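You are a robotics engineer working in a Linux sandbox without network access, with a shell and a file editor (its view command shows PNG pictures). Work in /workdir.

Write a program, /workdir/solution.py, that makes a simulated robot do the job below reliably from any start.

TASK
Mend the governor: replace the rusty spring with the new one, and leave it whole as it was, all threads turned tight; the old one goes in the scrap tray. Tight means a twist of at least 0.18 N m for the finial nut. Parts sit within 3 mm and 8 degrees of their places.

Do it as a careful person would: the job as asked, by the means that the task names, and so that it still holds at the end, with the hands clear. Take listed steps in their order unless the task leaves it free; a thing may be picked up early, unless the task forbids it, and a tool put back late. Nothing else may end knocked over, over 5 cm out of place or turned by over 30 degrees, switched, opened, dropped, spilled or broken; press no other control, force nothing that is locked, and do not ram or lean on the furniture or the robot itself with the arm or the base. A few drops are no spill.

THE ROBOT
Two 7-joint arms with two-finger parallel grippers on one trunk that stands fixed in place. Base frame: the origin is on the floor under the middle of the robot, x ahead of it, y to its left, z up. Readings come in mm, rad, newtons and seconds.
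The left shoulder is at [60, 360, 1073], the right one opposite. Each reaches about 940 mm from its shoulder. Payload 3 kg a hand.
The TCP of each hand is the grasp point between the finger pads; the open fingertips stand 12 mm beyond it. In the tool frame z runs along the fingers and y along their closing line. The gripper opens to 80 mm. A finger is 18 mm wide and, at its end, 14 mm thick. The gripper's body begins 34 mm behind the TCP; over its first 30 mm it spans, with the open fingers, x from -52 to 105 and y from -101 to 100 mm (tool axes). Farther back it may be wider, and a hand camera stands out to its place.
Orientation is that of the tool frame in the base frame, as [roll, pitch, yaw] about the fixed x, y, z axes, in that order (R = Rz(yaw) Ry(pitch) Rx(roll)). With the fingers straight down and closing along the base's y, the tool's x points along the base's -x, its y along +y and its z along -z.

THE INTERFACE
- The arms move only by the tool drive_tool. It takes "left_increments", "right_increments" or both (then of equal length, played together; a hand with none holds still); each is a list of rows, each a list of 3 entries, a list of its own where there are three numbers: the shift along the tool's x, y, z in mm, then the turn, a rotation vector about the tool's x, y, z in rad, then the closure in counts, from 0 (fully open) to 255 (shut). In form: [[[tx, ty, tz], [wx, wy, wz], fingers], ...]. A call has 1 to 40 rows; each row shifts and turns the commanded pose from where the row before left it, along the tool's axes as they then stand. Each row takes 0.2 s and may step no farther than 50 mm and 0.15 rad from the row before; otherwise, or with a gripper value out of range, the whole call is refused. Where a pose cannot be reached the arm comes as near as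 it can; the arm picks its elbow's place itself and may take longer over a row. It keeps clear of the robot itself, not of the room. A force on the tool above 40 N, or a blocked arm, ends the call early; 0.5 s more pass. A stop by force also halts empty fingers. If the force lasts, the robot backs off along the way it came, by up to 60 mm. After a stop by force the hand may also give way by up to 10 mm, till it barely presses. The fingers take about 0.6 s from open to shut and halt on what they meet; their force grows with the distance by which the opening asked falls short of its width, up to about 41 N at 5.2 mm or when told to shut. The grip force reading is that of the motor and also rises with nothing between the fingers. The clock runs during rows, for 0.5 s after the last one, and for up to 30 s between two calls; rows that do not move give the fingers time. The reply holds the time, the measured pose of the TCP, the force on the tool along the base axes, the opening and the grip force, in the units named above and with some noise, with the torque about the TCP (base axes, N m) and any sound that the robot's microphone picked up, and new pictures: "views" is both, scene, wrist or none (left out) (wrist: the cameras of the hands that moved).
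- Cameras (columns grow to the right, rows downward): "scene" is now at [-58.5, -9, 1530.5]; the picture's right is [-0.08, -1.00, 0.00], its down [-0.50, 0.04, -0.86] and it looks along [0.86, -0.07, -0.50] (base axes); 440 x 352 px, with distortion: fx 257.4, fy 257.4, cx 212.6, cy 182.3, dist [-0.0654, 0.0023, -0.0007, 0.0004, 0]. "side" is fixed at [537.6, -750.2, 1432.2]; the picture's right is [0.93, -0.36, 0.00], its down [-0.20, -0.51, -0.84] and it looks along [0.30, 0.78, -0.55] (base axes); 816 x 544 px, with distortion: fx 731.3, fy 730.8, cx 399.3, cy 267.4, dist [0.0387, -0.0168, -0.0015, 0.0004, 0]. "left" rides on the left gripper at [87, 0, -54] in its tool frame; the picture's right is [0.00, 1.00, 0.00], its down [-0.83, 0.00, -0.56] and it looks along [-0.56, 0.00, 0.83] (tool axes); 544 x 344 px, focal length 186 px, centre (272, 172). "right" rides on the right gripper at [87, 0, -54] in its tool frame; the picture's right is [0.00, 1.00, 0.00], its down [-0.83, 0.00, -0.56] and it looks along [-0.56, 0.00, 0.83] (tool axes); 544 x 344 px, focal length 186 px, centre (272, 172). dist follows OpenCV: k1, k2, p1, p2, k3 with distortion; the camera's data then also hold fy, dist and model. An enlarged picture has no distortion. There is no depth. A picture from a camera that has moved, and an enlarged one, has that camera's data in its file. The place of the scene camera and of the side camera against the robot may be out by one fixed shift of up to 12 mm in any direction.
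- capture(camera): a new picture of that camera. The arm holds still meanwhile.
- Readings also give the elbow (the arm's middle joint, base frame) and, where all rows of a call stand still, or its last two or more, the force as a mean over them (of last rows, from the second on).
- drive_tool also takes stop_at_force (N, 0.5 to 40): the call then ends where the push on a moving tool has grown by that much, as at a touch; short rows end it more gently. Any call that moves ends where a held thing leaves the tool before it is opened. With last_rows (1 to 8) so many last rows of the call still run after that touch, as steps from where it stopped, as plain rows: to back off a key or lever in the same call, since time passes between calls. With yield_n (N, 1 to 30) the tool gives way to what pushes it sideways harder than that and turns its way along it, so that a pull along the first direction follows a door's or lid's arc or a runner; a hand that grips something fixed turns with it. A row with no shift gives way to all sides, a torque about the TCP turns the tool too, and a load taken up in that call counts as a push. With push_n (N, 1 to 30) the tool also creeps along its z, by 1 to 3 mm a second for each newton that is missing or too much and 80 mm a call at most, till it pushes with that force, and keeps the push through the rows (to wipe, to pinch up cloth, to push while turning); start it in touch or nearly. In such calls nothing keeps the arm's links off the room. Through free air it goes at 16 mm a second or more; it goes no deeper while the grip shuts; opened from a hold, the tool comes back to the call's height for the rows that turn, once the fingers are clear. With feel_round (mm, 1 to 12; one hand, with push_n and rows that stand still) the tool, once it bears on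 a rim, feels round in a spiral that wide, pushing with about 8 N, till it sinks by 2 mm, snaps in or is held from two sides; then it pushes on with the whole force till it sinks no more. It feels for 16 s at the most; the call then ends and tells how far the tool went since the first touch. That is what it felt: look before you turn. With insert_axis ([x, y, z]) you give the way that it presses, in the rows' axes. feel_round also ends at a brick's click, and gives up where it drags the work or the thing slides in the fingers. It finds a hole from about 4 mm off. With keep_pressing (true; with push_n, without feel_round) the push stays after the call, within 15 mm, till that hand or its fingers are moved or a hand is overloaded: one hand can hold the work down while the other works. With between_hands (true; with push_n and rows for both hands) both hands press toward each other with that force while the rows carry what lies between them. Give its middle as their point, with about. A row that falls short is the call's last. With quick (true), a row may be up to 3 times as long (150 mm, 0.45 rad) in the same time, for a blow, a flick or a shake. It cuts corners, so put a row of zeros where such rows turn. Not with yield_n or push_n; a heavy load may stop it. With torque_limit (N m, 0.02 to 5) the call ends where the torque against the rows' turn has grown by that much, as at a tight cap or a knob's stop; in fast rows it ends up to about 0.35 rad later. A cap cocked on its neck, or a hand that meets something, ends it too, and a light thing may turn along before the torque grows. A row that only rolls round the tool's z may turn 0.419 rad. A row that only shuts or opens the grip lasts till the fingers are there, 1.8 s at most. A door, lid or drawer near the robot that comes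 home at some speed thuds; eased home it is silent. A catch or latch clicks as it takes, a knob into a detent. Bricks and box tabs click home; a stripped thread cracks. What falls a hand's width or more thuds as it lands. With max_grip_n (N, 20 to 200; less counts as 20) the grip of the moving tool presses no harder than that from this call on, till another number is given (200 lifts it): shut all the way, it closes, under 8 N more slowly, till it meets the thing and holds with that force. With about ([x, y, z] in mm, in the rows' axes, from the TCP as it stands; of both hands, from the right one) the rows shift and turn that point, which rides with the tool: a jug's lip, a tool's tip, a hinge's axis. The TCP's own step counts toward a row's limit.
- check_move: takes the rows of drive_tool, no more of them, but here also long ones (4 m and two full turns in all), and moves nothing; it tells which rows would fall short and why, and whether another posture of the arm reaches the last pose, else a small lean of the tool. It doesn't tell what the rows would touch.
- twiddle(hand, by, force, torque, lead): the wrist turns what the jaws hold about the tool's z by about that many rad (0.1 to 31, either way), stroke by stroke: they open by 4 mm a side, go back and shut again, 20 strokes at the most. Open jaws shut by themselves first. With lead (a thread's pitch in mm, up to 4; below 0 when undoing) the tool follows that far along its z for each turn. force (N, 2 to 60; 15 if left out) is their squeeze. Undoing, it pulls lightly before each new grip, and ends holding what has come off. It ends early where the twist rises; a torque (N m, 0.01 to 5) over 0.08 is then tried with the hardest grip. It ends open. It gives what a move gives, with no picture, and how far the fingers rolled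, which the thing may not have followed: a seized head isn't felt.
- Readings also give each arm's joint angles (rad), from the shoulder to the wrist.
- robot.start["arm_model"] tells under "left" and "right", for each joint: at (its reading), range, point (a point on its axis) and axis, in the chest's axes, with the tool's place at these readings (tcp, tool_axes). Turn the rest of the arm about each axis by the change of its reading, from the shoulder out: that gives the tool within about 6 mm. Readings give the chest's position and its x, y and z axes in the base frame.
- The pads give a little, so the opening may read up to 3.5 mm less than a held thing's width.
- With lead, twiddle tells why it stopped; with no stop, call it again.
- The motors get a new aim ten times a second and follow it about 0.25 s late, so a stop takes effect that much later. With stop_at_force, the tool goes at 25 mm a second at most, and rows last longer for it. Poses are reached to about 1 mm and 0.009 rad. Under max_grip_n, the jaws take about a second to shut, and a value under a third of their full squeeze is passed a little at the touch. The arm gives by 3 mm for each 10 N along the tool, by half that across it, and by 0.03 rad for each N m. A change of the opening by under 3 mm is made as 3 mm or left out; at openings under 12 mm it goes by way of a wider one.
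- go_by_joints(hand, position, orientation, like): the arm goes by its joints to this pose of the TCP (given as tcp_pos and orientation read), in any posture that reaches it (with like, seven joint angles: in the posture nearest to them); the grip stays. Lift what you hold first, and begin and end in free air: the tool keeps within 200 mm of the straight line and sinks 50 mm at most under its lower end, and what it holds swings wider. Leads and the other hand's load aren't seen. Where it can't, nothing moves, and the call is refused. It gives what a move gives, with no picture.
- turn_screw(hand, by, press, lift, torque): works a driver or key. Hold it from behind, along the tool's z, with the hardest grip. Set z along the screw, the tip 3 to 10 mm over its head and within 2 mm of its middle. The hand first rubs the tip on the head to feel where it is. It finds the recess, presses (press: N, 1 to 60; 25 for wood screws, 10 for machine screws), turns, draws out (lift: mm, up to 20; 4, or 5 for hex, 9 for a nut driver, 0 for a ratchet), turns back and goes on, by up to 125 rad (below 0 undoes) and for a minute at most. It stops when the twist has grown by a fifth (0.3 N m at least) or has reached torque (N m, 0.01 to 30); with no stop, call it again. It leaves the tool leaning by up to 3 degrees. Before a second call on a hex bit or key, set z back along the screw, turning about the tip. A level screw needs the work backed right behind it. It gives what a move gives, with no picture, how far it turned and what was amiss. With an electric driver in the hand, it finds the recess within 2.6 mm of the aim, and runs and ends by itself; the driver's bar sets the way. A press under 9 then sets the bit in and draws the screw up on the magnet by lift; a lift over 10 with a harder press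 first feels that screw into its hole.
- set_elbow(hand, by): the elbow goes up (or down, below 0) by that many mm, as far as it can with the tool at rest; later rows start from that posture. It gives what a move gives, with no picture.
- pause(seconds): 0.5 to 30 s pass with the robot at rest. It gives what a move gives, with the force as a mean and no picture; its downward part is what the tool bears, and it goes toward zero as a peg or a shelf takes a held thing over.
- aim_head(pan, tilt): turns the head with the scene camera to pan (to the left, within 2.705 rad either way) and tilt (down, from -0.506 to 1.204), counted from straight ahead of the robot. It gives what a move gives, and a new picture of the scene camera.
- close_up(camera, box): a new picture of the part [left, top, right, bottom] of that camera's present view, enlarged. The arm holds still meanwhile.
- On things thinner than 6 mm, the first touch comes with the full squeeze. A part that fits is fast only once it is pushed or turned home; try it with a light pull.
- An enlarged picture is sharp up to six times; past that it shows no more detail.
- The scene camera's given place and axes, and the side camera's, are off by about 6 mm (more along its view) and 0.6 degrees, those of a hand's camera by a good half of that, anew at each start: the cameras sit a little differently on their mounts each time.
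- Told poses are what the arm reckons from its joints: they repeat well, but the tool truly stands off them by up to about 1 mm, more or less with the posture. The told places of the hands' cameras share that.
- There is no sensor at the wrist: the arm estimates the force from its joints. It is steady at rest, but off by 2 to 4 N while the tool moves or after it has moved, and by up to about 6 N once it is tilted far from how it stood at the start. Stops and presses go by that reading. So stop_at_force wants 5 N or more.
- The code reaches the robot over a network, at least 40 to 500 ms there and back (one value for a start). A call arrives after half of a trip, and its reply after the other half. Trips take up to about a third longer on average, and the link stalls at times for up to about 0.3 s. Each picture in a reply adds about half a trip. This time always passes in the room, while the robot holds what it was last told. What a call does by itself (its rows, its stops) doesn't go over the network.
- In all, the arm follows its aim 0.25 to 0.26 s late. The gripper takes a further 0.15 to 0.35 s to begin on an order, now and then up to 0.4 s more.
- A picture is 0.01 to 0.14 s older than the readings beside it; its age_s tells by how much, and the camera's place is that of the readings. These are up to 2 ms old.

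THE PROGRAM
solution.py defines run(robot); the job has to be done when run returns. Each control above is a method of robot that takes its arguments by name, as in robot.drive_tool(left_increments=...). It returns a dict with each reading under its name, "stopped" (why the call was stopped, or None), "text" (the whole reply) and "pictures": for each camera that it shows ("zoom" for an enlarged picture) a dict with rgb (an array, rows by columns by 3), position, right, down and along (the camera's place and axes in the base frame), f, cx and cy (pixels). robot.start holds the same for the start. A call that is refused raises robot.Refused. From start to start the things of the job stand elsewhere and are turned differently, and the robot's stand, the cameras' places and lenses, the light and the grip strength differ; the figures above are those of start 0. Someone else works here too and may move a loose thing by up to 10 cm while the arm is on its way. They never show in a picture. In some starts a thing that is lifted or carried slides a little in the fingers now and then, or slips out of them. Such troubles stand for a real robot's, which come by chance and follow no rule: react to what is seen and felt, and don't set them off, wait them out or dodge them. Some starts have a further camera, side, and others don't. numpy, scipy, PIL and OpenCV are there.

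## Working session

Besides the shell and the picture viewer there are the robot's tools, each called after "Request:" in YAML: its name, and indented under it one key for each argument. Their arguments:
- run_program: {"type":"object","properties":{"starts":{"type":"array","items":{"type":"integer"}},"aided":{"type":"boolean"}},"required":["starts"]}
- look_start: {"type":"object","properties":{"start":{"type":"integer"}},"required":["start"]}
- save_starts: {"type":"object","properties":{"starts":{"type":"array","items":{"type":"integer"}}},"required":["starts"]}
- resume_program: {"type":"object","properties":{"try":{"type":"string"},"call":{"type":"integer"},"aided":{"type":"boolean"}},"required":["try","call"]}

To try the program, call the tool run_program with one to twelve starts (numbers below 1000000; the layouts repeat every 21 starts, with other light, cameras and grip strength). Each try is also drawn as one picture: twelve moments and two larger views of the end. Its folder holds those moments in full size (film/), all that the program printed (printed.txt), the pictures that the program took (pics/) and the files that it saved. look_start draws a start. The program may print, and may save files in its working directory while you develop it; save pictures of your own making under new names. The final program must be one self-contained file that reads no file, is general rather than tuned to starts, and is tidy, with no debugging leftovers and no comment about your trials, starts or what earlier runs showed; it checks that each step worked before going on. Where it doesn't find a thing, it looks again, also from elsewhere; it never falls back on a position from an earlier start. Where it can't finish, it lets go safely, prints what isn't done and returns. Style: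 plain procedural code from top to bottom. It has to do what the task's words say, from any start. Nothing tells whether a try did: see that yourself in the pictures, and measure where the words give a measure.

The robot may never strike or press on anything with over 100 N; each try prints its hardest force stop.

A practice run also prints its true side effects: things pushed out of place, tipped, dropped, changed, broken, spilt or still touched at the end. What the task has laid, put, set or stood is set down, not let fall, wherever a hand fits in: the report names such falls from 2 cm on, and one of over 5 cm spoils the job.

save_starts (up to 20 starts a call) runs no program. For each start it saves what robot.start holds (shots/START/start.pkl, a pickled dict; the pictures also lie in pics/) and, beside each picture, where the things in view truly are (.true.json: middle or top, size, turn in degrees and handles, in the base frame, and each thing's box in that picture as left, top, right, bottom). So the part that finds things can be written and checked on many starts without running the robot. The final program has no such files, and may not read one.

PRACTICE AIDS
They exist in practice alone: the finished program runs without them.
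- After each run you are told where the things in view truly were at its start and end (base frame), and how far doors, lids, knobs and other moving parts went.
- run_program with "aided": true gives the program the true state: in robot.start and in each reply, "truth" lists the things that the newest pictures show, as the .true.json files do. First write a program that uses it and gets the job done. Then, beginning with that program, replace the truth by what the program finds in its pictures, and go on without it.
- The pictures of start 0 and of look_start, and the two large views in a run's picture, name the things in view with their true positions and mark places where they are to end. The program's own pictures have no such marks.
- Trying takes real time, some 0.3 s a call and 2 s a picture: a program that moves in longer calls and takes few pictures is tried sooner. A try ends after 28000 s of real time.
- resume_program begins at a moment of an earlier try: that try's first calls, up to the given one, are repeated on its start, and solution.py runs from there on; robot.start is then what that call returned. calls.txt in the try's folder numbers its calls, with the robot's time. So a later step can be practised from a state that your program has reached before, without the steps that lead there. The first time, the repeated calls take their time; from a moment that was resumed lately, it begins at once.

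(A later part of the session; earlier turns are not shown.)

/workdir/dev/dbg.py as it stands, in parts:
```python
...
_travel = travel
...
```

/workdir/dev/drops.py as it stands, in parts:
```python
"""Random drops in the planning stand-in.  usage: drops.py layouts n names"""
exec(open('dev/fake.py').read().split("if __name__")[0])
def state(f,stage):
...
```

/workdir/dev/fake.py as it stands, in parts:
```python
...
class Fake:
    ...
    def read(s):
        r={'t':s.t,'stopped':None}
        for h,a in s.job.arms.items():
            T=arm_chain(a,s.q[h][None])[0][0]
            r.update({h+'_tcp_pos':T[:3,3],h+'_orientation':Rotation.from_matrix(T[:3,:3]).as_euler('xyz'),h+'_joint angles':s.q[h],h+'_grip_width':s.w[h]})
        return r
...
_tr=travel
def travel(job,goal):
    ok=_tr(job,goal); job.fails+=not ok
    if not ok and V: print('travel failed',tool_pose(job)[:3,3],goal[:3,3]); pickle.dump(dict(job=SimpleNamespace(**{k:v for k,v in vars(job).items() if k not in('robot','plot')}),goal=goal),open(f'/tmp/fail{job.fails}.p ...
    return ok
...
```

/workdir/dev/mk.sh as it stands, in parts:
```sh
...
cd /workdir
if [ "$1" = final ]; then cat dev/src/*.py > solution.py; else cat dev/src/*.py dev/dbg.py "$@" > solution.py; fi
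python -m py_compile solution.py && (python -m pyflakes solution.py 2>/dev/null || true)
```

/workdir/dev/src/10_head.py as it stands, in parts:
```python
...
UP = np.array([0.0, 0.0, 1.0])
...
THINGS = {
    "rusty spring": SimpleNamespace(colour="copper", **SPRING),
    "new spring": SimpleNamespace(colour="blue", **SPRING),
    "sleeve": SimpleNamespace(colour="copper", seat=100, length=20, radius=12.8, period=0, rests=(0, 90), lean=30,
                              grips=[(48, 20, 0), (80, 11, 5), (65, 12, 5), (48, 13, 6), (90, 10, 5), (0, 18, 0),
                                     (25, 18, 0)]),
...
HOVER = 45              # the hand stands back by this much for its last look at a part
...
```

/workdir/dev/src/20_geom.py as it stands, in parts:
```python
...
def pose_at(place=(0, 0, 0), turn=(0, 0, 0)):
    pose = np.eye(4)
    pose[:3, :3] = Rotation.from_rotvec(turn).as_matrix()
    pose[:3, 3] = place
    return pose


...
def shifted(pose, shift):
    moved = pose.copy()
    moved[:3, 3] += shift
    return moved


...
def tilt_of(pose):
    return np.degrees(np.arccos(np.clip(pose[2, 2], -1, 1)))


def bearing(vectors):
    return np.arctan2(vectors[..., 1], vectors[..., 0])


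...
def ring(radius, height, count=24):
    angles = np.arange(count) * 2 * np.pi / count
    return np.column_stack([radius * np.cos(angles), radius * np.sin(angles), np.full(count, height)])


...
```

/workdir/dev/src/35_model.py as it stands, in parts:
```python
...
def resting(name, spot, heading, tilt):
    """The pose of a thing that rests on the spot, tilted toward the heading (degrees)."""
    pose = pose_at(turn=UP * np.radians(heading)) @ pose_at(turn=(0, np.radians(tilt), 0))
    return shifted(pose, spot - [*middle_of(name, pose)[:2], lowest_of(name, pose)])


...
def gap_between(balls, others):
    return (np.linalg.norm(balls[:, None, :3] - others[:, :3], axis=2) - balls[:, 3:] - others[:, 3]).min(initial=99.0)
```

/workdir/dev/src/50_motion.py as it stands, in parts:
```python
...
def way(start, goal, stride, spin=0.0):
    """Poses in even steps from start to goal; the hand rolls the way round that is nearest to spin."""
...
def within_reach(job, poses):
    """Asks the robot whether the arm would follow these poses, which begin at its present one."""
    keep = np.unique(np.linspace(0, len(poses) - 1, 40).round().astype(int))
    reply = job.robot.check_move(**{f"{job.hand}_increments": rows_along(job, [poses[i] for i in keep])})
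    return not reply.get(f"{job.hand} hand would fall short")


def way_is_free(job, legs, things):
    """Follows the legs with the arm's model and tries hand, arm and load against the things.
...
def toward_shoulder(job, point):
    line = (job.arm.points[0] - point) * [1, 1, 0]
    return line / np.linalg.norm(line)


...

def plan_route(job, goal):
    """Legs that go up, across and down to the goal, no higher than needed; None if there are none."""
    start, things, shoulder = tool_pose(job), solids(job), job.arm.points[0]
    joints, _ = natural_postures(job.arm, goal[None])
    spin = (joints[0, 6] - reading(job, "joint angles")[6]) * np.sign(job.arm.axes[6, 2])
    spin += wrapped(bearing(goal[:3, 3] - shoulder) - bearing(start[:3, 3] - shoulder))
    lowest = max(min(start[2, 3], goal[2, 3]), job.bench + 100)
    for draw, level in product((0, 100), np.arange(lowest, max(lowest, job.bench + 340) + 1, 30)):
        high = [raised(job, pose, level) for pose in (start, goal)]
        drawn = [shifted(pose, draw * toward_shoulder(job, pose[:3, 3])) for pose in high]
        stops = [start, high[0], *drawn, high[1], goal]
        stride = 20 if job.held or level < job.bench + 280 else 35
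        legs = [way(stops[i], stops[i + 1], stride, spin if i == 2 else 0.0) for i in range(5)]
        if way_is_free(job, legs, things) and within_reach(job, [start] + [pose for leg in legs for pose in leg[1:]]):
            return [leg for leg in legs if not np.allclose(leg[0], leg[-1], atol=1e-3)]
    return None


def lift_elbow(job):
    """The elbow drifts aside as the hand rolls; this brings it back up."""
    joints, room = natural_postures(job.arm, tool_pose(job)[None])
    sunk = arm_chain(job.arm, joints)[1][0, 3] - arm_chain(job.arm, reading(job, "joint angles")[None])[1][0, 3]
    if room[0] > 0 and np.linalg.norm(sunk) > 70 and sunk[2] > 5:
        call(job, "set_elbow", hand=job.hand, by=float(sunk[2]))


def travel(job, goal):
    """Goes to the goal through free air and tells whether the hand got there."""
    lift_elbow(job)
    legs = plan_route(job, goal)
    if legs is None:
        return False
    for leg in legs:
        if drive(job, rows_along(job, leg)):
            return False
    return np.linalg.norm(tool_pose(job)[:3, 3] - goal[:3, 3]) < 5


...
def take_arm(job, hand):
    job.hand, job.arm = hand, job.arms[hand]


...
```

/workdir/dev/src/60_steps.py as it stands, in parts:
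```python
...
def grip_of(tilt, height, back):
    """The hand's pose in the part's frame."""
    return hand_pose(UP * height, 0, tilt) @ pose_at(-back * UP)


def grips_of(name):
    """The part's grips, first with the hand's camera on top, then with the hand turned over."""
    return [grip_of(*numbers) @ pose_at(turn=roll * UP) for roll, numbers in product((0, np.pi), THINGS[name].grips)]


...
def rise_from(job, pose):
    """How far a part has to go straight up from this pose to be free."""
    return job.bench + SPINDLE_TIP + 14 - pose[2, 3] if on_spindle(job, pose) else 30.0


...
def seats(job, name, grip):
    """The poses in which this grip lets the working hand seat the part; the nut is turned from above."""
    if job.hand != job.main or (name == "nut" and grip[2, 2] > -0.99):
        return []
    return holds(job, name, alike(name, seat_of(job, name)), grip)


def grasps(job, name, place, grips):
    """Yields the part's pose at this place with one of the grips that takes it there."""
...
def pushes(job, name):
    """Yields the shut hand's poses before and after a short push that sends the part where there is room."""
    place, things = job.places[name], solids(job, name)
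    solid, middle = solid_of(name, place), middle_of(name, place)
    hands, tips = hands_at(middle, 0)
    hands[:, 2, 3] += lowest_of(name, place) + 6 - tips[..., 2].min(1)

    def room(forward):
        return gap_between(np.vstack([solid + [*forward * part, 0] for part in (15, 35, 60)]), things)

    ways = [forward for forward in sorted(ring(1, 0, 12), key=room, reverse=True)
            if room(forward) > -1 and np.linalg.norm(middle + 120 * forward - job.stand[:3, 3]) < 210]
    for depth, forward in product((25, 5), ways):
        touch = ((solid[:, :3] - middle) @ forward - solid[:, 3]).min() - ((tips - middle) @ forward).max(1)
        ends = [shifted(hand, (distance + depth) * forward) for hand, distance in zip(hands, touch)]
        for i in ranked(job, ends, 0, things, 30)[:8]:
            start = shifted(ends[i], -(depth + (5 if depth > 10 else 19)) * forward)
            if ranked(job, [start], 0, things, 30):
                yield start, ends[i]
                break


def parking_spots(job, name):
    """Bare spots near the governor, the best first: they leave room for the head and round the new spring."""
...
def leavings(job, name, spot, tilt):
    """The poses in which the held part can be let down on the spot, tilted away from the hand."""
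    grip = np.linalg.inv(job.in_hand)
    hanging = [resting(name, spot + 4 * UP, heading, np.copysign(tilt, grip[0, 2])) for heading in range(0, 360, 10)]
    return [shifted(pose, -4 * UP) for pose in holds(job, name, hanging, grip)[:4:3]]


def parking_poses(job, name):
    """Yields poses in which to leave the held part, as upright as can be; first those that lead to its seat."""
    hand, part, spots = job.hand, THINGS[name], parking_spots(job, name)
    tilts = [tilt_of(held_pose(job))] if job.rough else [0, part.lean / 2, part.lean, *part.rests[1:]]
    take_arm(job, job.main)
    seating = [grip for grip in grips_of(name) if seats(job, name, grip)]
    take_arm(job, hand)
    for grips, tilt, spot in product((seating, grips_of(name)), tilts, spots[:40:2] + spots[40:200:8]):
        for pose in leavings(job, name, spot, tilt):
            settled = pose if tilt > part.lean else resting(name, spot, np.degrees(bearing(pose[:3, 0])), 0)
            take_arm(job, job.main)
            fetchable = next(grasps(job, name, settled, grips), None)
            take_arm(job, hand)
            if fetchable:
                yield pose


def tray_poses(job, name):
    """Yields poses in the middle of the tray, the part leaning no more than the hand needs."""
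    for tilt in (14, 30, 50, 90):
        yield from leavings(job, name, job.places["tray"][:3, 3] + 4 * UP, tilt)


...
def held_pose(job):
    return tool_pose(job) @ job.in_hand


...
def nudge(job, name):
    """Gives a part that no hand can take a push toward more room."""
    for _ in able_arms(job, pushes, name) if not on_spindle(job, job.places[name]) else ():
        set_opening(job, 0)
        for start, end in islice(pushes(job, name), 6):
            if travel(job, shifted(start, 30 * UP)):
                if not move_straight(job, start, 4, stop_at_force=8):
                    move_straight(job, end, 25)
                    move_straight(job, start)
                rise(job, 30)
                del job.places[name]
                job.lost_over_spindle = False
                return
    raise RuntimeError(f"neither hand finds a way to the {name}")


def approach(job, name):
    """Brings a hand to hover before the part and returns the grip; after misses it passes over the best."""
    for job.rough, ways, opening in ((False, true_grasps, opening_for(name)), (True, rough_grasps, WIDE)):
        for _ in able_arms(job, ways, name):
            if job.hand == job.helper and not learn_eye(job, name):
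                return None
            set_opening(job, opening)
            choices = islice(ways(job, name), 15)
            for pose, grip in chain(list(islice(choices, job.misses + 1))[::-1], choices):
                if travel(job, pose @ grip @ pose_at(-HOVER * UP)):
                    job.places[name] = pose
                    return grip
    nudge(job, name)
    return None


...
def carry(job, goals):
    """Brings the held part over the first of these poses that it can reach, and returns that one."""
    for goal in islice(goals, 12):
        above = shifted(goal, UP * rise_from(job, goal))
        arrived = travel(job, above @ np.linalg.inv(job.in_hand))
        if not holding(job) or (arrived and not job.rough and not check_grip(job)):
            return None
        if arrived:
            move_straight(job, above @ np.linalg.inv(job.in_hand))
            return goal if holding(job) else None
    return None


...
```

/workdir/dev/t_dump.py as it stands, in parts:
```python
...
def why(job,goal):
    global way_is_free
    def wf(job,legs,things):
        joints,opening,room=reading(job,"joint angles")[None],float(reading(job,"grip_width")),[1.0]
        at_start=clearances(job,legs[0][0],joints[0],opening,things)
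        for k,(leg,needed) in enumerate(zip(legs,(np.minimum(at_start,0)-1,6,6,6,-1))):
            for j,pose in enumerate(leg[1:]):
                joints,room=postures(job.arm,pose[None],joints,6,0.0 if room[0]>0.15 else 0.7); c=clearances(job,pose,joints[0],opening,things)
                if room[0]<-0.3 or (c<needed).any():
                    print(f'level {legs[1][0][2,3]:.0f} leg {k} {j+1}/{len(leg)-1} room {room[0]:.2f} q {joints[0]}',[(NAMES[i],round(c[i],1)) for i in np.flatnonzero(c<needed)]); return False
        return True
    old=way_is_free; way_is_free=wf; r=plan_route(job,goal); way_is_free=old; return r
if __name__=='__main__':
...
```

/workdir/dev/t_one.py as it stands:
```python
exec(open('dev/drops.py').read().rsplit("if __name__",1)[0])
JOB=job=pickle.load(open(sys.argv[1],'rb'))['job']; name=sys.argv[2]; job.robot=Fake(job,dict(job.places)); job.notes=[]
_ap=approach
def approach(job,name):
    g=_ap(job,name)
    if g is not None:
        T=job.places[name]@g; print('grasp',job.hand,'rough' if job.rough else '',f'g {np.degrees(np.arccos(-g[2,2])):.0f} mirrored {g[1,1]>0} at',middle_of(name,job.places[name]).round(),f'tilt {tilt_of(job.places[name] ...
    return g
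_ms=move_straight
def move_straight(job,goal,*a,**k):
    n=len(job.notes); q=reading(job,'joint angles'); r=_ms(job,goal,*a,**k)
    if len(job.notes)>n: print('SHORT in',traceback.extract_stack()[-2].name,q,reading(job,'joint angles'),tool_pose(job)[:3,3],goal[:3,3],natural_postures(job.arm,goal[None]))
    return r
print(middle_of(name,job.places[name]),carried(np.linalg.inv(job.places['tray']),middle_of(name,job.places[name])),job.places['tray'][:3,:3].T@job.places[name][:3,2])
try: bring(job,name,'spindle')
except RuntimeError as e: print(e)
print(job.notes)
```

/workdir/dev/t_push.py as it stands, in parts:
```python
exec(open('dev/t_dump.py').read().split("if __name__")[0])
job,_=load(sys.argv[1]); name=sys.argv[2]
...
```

```bash
cd /workdir; python - <<'EOF'
def sub(f,a,b):
    s=open(f).read(); assert s.count(a)==1,(f,a,s.count(a)); open(f,'w').write(s.replace(a,b))
def between(f,a,b,new):
    s=open(f).read(); i=s.index(a); j=s.index(b,i) if b else len(s); open(f,'w').write(s[:i]+new+s[j:])
f='dev/src/60_steps.py'
between(f,'def parking_poses','def tray_poses','''def parking_poses(job, name):
    """Yields poses in which to leave the held part, as upright as can be.

    First come those from which it can be seated, then those from which it can be set more upright.
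    """
    hand, part, spots = job.hand, THINGS[name], parking_spots(job, name)
    tilts = [tilt_of(held_pose(job))] if job.rough else [0, part.lean / 2, part.lean, *part.rests[1:]]
    take_arm(job, job.main)
    seating = [grip for grip in grips_of(name) if seats(job, name, grip)]
    take_arm(job, hand)
    for aim, tilt, spot in product(("seat", "right", None), tilts, spots[:40:2] + spots[40:200:8]):
        grips = seating if aim == "seat" else [grip_of(*numbers) for numbers in part.grips if numbers[0] < tilt + 5]
        for pose in leavings(job, name, spot, tilt):
            settled = pose if tilt > part.lean else resting(name, spot, np.degrees(bearing(pose[:3, 0])), 0)
            take_arm(job, job.main)
            useful = aim is None or next(grasps(job, name, settled, grips), None)
            take_arm(job, hand)
            if useful:
                yield pose


''')
between(f,'    def room(forward):','    for depth, forward','''    def room(forward):
        return gap_between(np.vstack([solid + [*forward * part, 0] for part in (15, 35, 60)]), things)

    ways = [forward for forward in ring(1, 0, 12)
            if room(forward) > -1 and np.linalg.norm(middle + 120 * forward - job.stand[:3, 3]) < 210]
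    ways.sort(key=lambda forward: -min(room(forward), 12) - 15 * forward @ toward_shoulder(job, middle))
''')
sub(f,"if travel(job, shifted(start, 30 * UP)):","if travel(job, shifted(start, 30 * UP), start):")
sub(f,"if travel(job, pose @ grip @ pose_at(-HOVER * UP)):","if travel(job, pose @ grip @ pose_at(-HOVER * UP), pose @ grip):")
sub(f,'''        above = shifted(goal, UP * rise_from(job, goal))
        arrived = travel(job, above @ np.linalg.inv(job.in_hand))
''','''        above, grip = shifted(goal, UP * rise_from(job, goal)), np.linalg.inv(job.in_hand)
        arrived = travel(job, above @ grip, goal @ grip)
''')
f='dev/src/50_motion.py'
sub(f,'def plan_route(job, goal):','def plan_route(job, goal, onward):')
sub(f,'''        if way_is_free(job, legs, things) and within_reach(job, [start] + [pose for leg in legs for pose in leg[1:]]):
''','''        poses = [start] + [pose for leg in legs + [way(goal, onward, 20)] for pose in leg[1:]]
        if way_is_free(job, legs, things) and within_reach(job, poses):
''')
sub(f,'''def travel(job, goal):
    """Goes to the goal through free air and tells whether the hand got there."""
    lift_elbow(job)
    legs = plan_route(job, goal)
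''','''def travel(job, goal, onward=None):
    """Goes through free air to the goal, if the arm could go onward from there; tells whether it arrived."""
    lift_elbow(job)
    legs = plan_route(job, goal, goal if onward is None else onward)
''')
f='dev/dbg.py'
sub(f,"def travel(job, goal):\n    ok = _travel(job, goal)","def travel(job, goal, *a):\n    ok = _travel(job, goal, *a)")
f='dev/fake.py'
sub(f,"def travel(job,goal):\n    ok=_tr(job,goal)","def travel(job,goal,*a):\n    ok=_tr(job,goal,*a)")
sub('dev/t_dump.py','plan_route(job,goal)','plan_route(job,goal,goal)')
EOF
dev/mk.sh; (timeout 250 python dev/fake.py 0 "[0]" -v > /tmp/o1.txt 2>&1 ;  timeout 100 python dev/t_one.py "/tmp/drop_9_nut_2.pkl" nut | tail -1 >> /tmp/o1.txt;  timeout 100 python dev/t_one.py "/tmp/drop_5_head_0.pkl" head | tail -1 >> /tmp/o1.txt ) 2>/dev/null &  timeout 550 python dev/fake.py 1,2,4,5,6,7,8,9,10,11,12,13,14,15,16,17,18,19,20 "[0]" > /tmp/o2.txt 2>&1; wait; cat /tmp/o1.txt /tmp/o2.txt | grep -v -e Warn -e getattr | cut -c1-170
```

```text
travel failed [ 842.9  -218.95  840.74] [ 891.39 -212.01  798.17]
0 0 FAIL neither hand finds a way to the new spring nR_ hR_ sR_ rR_14 nudgeR[ 45. -78.] nudgeR[-30.  52.] fails 1 elbow -364 87s
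['~nR_132', 'nR_90', 'nR_44', 'nR^']
['hL_60', 'SHORT', 'hL^', 'SHORT', 'hL^']
1 0 ok nL_ hL_ sL_ rL_14 nL^ sL^ hL^ nL^ fails 0 elbow 0 12s
2 0 ok nL_ hL_ sL_ rL_14 nL^ sL^ hL^ nL^ fails 0 elbow 0 12s
4 0 ok nR_ hR_ sR_ rR_14 nR^ sR^ hR^ nR^ fails 0 elbow -382 13s
5 0 ok nL_ hL_ sL_ rL_14 nL^ sL^ hL^ nL^ fails 0 elbow 0 13s
6 0 ok nL_ hL_ sL_ rL_14 nL^ sL^ hL^ nL^ fails 0 elbow 0 13s
7 0 ok nL_ hL_ sL_ rL_14 nL^ sL^ hL^ nL^ fails 1 elbow 0 14s
8 0 ok nR_ hR_ sR_ rR_14 nR^ sR^ hR^ nR^ fails 0 elbow -392 12s
9 0 ok nR_ hR_ sR_ rR_14 nR^ sR^ hR^ nR^ fails 0 elbow -597 14s
10 0 ok nL_ hL_ sL_ rL_14 nL_ nL^ sL^ hL^ nL^ fails 0 elbow 0 34s
11 0 ok nL_ hL_ sL_ rL_14 nL^ sL^ hL^ nL^ fails 0 elbow 0 11s
12 0 ok nL_ hL_ sL_ rL_14 nL^ sL^ hL^ nL^ fails 0 elbow 0 11s
13 0 ok nL_ hL_ sL_ rL_14 nL^ sL^ hL^ nL^ fails 0 elbow 0 14s
14 0 ok nR_ hR_ sR_ rR_14 nR^ sR^ hR^ nR^ fails 0 elbow -564 12s
15 0 ok nL_ hL_ sL_ rL_14 nL^ sL^ hL^ nL^ fails 0 elbow 0 12s
16 0 ok nL_ hL_ sL_ rL_14 nL^ sL^ hL^ nL^ fails 0 elbow 0 11s
17 0 ok nL_ hL_ sL_ rL_14 nL^ sL^ hL^ nL^ fails 0 elbow 0 14s
18 0 ok nR_ hR_ sR_ rR_14 nR^ sR^ hR^ nR^ fails 0 elbow -532 13s
19 0 ok nR_ hR_ sR_ rR_14 nR^ sR^ hR^ nR^ fails 0 elbow -383 11s
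20 0 ok nL_ hL_ sL_ rL_14 nL^ sL^ hL^ nL^ fails 0 elbow 0 12s
```

```bash
cd /workdir; ls; ls dev dev/src; wc -l dev/src/*.py; cat dev/mk.sh; ls runs | tail
```

```text
__pycache__
dev
pics
runs
shots
solution.py
start0
v
dev:
col.py
dbg.py
drops.py
fake.py
grid.py
ik0.py
last.sh
lib0.py
list.py
mk.sh
mont.py
off.py
s1.py
show.sh
src
src_v0
src_v1
t1.py
t10.py
t11.py
t2.py
t3.py
t4.py
t5.py
t6.py
t7.py
t8.py
t9.py
t_bare.py
t_coarse.py
t_dim.py
t_dims.py
t_dump.py
t_fits.py
t_gov.py
t_hand.py
t_inhand.py
t_lost.py
t_lost2.py
t_lying.py
t_map.py
t_one.py
t_ortho.py
t_plan.py
t_push.py
t_rough.py
t_s0.py
t_search.py
t_search2.py
t_search3.py
tile.py
vis.py

dev/src:
10_head.py
20_geom.py
30_arm.py
35_model.py
40_vision.py
42_fit.py
44_map.py
50_motion.py
55_look.py
60_steps.py
   43 dev/src/10_head.py
   53 dev/src/20_geom.py
  121 dev/src/30_arm.py
  104 dev/src/35_model.py
   63 dev/src/40_vision.py
  158 dev/src/42_fit.py
  108 dev/src/44_map.py
  181 dev/src/50_motion.py
  188 dev/src/55_look.py
  442 dev/src/60_steps.py
 1461 total
#!/bin/bash
cd /workdir
if [ "$1" = final ]; then cat dev/src/*.py > solution.py; else cat dev/src/*.py dev/dbg.py "$@" > solution.py; fi
python -m py_compile solution.py && (python -m pyflakes solution.py 2>/dev/null || true)
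026_start19
026_start2
026_start20
026_start3
026_start6
026_start8
027_start1
028_start1
029_start1
030_start0
```

```bash
cd /workdir; cat dev/src/10_head.py dev/src/20_geom.py dev/src/30_arm.py dev/src/35_model.py
```

```text
"""Mends the governor: the rusty spring comes out, the new one goes in, the nut is turned tight.

Lengths are in mm, forces in N. A pose is a 4x4 matrix in the base frame. A part's own frame
has its origin in the middle of its foot and z along its bore.
"""
from itertools import chain, islice, product
from types import SimpleNamespace

import cv2
import numpy as np
from scipy import ndimage
from scipy.spatial import cKDTree
from scipy.spatial.transform import Rotation

UP = np.array([0.0, 0.0, 1.0])

# The things of the job. seat: the height of the foot over the bench when assembled; radius: where
# the fingers take it; period: the turn after which it looks the same; rests: the tilts at which it
# can lie; lean: the tilt from which it still drops back on its foot; grips: the hand's tilt against
# the bore, the height taken, and how far the hand stays back.
SPRING = dict(seat=72, length=27, radius=10.8, period=0, rests=(0, 90), lean=14,
              grips=[(50, 25, 0), (57, 25, 0), (80, 18, 7), (70, 19, 7), (90, 18, 7), (60, 19, 7), (50, 19, 7),
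                     (0, 25, 0), (12, 25, 0), (22, 25, 0), (35, 25, 0)])
THINGS = {
    "rusty spring": SimpleNamespace(colour="copper", **SPRING),
    "new spring": SimpleNamespace(colour="blue", **SPRING),
    "sleeve": SimpleNamespace(colour="copper", seat=100, length=20, radius=12.8, period=0, rests=(0, 90), lean=30,
                              grips=[(48, 20, 0), (80, 11, 5), (65, 12, 5), (48, 13, 6), (90, 10, 5), (0, 18, 0),
                                     (25, 18, 0)]),
    "head": SimpleNamespace(colour="brass", seat=120, length=52, radius=12.0, period=120, rests=(0, 60, 111), lean=14,
                            grips=[(0, 53, 0), (25, 51, 0), (50, 49, 2), (70, 48, 5), (80, 47, 5), (90, 47, 5)]),
    "nut": SimpleNamespace(colour="brass", seat=172, length=26, radius=13.5, period=0, rests=(0, 90, 132), lean=44,
                           grips=[(0, 14, 0), (20, 12, 3), (42, 8, 7), (65, 6, 5), (80, 6, 5), (90, 6, 5),
                                  (110, 6, 5), (132, 6, 5)]),
    "tray": SimpleNamespace(colour="red", length=23, radius=65.0, period=180, rests=(0,)),
}
SPINDLE_TIP = 182       # over the bench
PITCH, THREAD = 1.25, 7   # of the nut's thread, and how far the nut goes down it
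TWIST = 0.25            # N m
HOVER = 45              # the hand stands back by this much for its last look at a part
WIDE = 44               # the opening for a rough pinch
SURE = 0.6              # so much of a model's outline has to be seen for the thing to count as found
HUES = {"brass": (30, 52), "copper": (12, 31), "warm": (14, 52), "red": (-14, 12), "blue": (200, 232)}


# ---------------------------------------------------------------- geometry

def pose_at(place=(0, 0, 0), turn=(0, 0, 0)):
    pose = np.eye(4)
    pose[:3, :3] = Rotation.from_rotvec(turn).as_matrix()
    pose[:3, 3] = place
    return pose


def carried(pose, points):
    """The points of a thing that stands at this pose."""
    return points @ pose[:3, :3].T + pose[:3, 3]


def shifted(pose, shift):
    moved = pose.copy()
    moved[:3, 3] += shift
    return moved


def hand_pose(place, heading, tilt):
    """The tool with its camera toward the heading and its fingers leaning that way (degrees)."""
    turned = pose_at(place, UP * np.radians(heading))
    return turned @ pose_at(turn=(0, -np.radians(tilt), 0)) @ pose_at(turn=(np.pi, 0, 0))


def leaning(axis):
    """The shortest turn that takes the vertical to this axis."""
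    normal = np.cross(UP, axis)
    return normal / (np.linalg.norm(normal) + 1e-12) * np.arctan2(np.linalg.norm(normal), axis[2])


def tilt_of(pose):
    return np.degrees(np.arccos(np.clip(pose[2, 2], -1, 1)))


def bearing(vectors):
    return np.arctan2(vectors[..., 1], vectors[..., 0])


def wrapped(angle, period=2 * np.pi):
    return (angle + period / 2) % period - period / 2


def ring(radius, height, count=24):
    angles = np.arange(count) * 2 * np.pi / count
    return np.column_stack([radius * np.cos(angles), radius * np.sin(angles), np.full(count, height)])


def lattice(*axes):
    return np.stack(np.meshgrid(*axes, indexing="ij"), axis=-1).astype(float)


# ---------------------------------------------------------------- the arm, and what it could hit

# The hand without its fingers, as boxes in the tool frame: lowest corner, highest corner.
HAND_BOXES = np.array([
    [[-21, -102, -45], [21, 102, -35]],
    [[-24, -102, -65], [24, 102, -45]],
    [[-28, -102, -90], [28, 102, -65]],
    [[-32, -102, -120], [32, 102, -90]],
    [[-52, -18, -84], [0, 18, -48]],
    [[29, -8, -100], [58, 8, -78]],
    [[58, -8, -90], [83, 8, -70]],
    [[77, -13, -72], [90, 13, -59]],
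    [[85, -13, -85], [101, 13, -53]],
    [[98, -13, -77], [111, 13, -64]],
], float)
CORNERS = np.array(list(product((0, 1), repeat=3)))


def finger_boxes(opening):
    half = opening / 2
    boxes = np.array([[[-9, half, -8], [9, half + 14, 12]], [[-11, half, -34], [11, half + 24, -8]]])
    return np.concatenate([boxes, np.sort(boxes * [1, -1, 1], axis=1)])


def box_corners(boxes):
    return boxes[:, CORNERS, [0, 1, 2]]


def arm_model(start, hand):
    """The joints' axes and the tool at the start readings, in the base frame."""
    model = start["arm_model"][hand]
    chest = pose_at(start["chest position"])
    chest[:3, :3] = np.transpose(start["chest axes"])
    tool = pose_at(model["tcp"])
    tool[:3, :3] = np.transpose(model["tool_axes"])
    axes = np.array(model["axis"]) @ chest[:3, :3].T
    return SimpleNamespace(at=np.array(model["at"]), limits=np.array(model["range"]), tool=chest @ tool, closure=0,
                           points=carried(chest, np.array(model["point"])),
                           axes=axes / np.linalg.norm(axes, axis=1, keepdims=True))


def arm_chain(arm, joints):
    """Tool poses, joint places and joint axes for rows of joint angles."""
    moved = np.tile(np.eye(4), (len(joints), 1, 1))
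    points, axes = [], []
    for point, axis, angle in zip(arm.points, arm.axes, (joints - arm.at).T):
        points.append(moved[:, :3, :3] @ point + moved[:, :3, 3])
        axes.append(moved[:, :3, :3] @ axis)
        step = np.tile(np.eye(4), (len(joints), 1, 1))
        step[:, :3, :3] = Rotation.from_rotvec(np.outer(angle, axis)).as_matrix()
        step[:, :3, 3] = point - step[:, :3, :3] @ point
        moved = moved @ step
    return moved @ arm.tool, np.stack(points, 1), np.stack(axes, 1)


def postures(arm, poses, joints, rounds=30, easing=0.7):
    """Joint angles for tool poses, found from the given ones, and how much room they leave (rad)."""
    middle, half = arm.limits.mean(1), np.ptp(arm.limits, axis=1) / 2
    for turn in range(rounds):
        tools, points, axes = arm_chain(arm, joints)
        twist = Rotation.from_matrix(poses[:, :3, :3] @ tools[:, :3, :3].transpose(0, 2, 1)).as_rotvec()
        error = np.hstack([(poses[:, :3, 3] - tools[:, :3, 3]) / 300, twist])
        rates = np.dstack([np.cross(axes, tools[:, None, :3, 3] - points) / 300, axes])
        inverse = rates @ np.linalg.inv(rates.transpose(0, 2, 1) @ rates + 1e-3 * np.eye(6))
        ease = -0.3 * ((joints - middle) / half) ** 9 - 0.1 * joints * [0, 0, 1, 0, 0, 0, 0]
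        ease *= turn < easing * rounds
        step = ease + np.einsum("nij,nj->ni", inverse, error - np.einsum("nij,ni->nj", rates, ease))
        step *= np.minimum(1, 0.4 / (np.abs(step).max(1, keepdims=True) + 1e-9))
        joints = np.clip(joints + step, *arm.limits.T)
    room = (half - np.abs(joints - middle)) - [0, 0, 0, 0.45, 0, 0, 0]
    return joints, np.where(np.linalg.norm(error, axis=1) < 0.005, room.min(1), -1.0)


def natural_postures(arm, poses):
    """The same with the elbow up: the start posture, swung toward each pose and rolled to it."""
    swing = bearing(poses[:, :3, 3] - arm.points[0]) - bearing(arm.tool[:3, 3] - arm.points[0])
    roll = np.array([spin_of(pose) for pose in poses]) - spin_of(arm.tool) - swing
    joints = np.tile(arm.at, (len(poses), 1))
    joints[:, 0] += swing * np.sign(arm.axes[0, 2])
    middle = arm.limits[6].mean()
    joints[:, 6] = middle + wrapped(joints[:, 6] + roll * np.sign(arm.axes[6, 2]) - middle)
    return postures(arm, poses, joints)


def spin_of(pose):
    """The heading that the tool's x would have with the fingers brought straight down."""
    x_axis = Rotation.from_rotvec(-leaning(-pose[:3, 2])).apply(pose[:3, 0])
    return bearing(x_axis)


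def box_gap(boxes, balls):
    outside = np.maximum(boxes[:, None, 0] - balls[:, :3], balls[:, :3] - boxes[:, None, 1])
    return (np.linalg.norm(np.maximum(outside, 0), axis=2) - balls[:, 3]).min(initial=99.0)


def rod_gap(start, end, radius, balls):
    along = np.clip((balls[:, :3] - start) @ (end - start) / ((end - start) @ (end - start)), 0, 1)
    distance = np.linalg.norm(balls[:, :3] - start - np.outer(along, end - start), axis=1)
    return (distance - balls[:, 3]).min(initial=199.0) - radius


def clearances(job, pose, joints, opening, solids):
    """How far fingers, hand and forearm stay beyond their safety margins; below 0 is too near."""
    def near(balls):
        local = np.column_stack([carried(np.linalg.inv(pose), balls[:, :3]), balls[:, 3]])
        return local[(np.abs(local[:, :3] - [30, 0, -55]) < [125, 145, 110]).all(1)]

    def over_bench(boxes):
        return carried(pose, box_corners(boxes))[..., 2].min() - job.bench

    fingers, things = finger_boxes(opening), near(solids)
    _, (points,), (axes,) = arm_chain(job.arm, joints[None])
    wrist, flange = points[5], carried(pose, np.array([[0, 0, -130.0], [0, 0, -240.0]]))
    rods = [(flange[0], flange[1], 47), (points[6], wrist, 50), (wrist, points[3], 62),
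            (wrist - 80 * axes[5], wrist + 80 * axes[5], 50)]
    return np.array([box_gap(fingers, things) - 1.5, 10 * (over_bench(fingers) - 1),
                     box_gap(HAND_BOXES, things) - 3, box_gap(HAND_BOXES, near(job.clutter)) - 3,
                     over_bench(HAND_BOXES) - 6, min(rod_gap(*rod, solids) for rod in rods) - 3,
                     min(min(rod[0][2], rod[1][2]) - rod[2] for rod in rods) - job.bench - 20])


# ---------------------------------------------------------------- the things on the bench

BALL_CENTRES = ring(28.0, 20.0, 3) * [-1, 1, 1]      # of the head, whose x axis points between two balls
BALL_RADIUS = 9.1
BOLTS = lattice([-39, 39], [-29, 29], [11]).reshape(-1, 3)
TRAY = np.array([50.5, 65.2, 23.0])                  # half width, half length, height


def drum(radius, bottom, top):
    return np.vstack([ring(radius, bottom, 48), ring(radius, top, 48)])


def globe(centre, radius):
    return centre + np.vstack([ring(radius * np.cos(a), radius * np.sin(a)) for a in np.linspace(-1.45, 1.45, 13)])


def shape_of(name):
    """The convex pieces that have the thing's colour, and its other pieces."""
    if name == "tray":
        corners = lattice([-1, 1], [-1, 1], [0]).reshape(-1, 1, 3)
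        rims = [corners * (TRAY - 9) + ring(radius, height) for radius, height in ((8, 0), (9, TRAY[2]))]
        return [np.reshape(rims, (-1, 3))], []
    if name == "head":
        hubs = [drum(13, 0, 6), drum(7, 6, 40), drum(12, 40, 52)]
        return [globe(centre, BALL_RADIUS) for centre in BALL_CENTRES], hubs
    if name == "nut":
        return [drum(13.3, 0, 12), np.vstack([ring(3, 16), ring(5.1, 20), ring(0.8, 26)])], [drum(8, 12, 14)]
    return [drum(THINGS[name].radius, 0, THINGS[name].length)], []


def middle_of(name, pose):
    return carried(pose, UP * THINGS[name].length / 2)


def lowest_of(name, pose):
    return carried(pose, np.vstack(sum(shape_of(name), [])))[:, 2].min()


def resting(name, spot, heading, tilt):
    """The pose of a thing that rests on the spot, tilted toward the heading (degrees)."""
    pose = pose_at(turn=UP * np.radians(heading)) @ pose_at(turn=(0, np.radians(tilt), 0))
    return shifted(pose, spot - [*middle_of(name, pose)[:2], lowest_of(name, pose)])


def seat_of(job, name):
    """The part's pose in the whole governor."""
    return job.stand @ pose_at(UP * THINGS[name].seat, UP * np.radians(30))


def alike(name, pose):
    """The poses in which the part would take up the same room, its bore pointing the same way."""
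    return [pose @ pose_at(turn=UP * np.radians(angle)) for angle in range(0, 360, THINGS[name].period or 10)]


def on_spindle(job, pose):
    return np.linalg.norm((pose - job.stand)[:2, 3]) < 8 and pose[2, 3] > job.bench + 60


def balls_at(points, radius):
    points = np.reshape(points, (-1, 3))
    return np.column_stack([points, np.full(len(points), radius)])


def solid_of(name, pose):
    if name == "tray":
        grid = lattice(np.linspace(-1, 1, 15), np.linspace(-1, 1, 19), [1]) * (TRAY - [3, 3, 1])
        return balls_at(carried(pose, np.vstack([*grid[[0, -1], :, 0], *grid[:, [0, -1], 0]])), 3.0)
    part = THINGS[name]
    heights = np.arange(4, 14 if name == "nut" else part.length, 6.0)
    rim = np.vstack([ring(part.radius - 4, height, 8) for height in heights])
    balls = [balls_at(carried(pose, rim), 4.0), balls_at(carried(pose, UP * (part.length - 5)), 5.0)]
    if name == "head":
        balls.append(balls_at(carried(pose, BALL_CENTRES), BALL_RADIUS))
    return np.vstack(balls)


def stand_solid(stand):
    """Base plate, bolts, pedestal, gear, pulley and spindle; the stand's x points at the pulley."""
    pulley = np.vstack([ring(13, reach, 10)[:, [2, 0, 1]] + 53 * UP for reach in (48, 55)])
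    pedestal = np.vstack([ring(*level, 14) for level in ((17, 9), (14, 26), (13, 36), (13, 46), (12, 67))])
    shapes = [(lattice(np.linspace(-44, 44, 15), np.linspace(-34, 34, 12), [4]), 4), (pedestal, 5),
              (BOLTS - 2 * UP, 6), (lattice([20, 32], [0], [40, 53]), 10), (pulley, 6),
              (lattice([0], [0], np.arange(72, SPINDLE_TIP - 3, 3)), 4)]
    return np.vstack([balls_at(carried(stand, points), radius) for points, radius in shapes])


def solids(job, *without):
    """All that is known to stand on the bench, as rows of x, y, z and radius."""
    loose = [solid_of(name, pose) for name, pose in job.places.items() if name not in without]
    return np.vstack([job.tall, stand_solid(job.stand), *loose])


def known_pieces(job):
    """Convex pieces that cover the governor's column and the parts whose places are known."""
    pieces = [carried(job.stand, drum(19, 8, 72)), carried(job.stand, drum(4, 72, SPINDLE_TIP))]
    for name, pose in job.places.items():
        pieces += [carried(pose, piece) for piece in sum(shape_of(name), []) if name != "tray"]
    return pieces


def gap_between(balls, others):
    return (np.linalg.norm(balls[:, None, :3] - others[:, :3], axis=2) - balls[:, 3:] - others[:, 3]).min(initial=99.0)
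```

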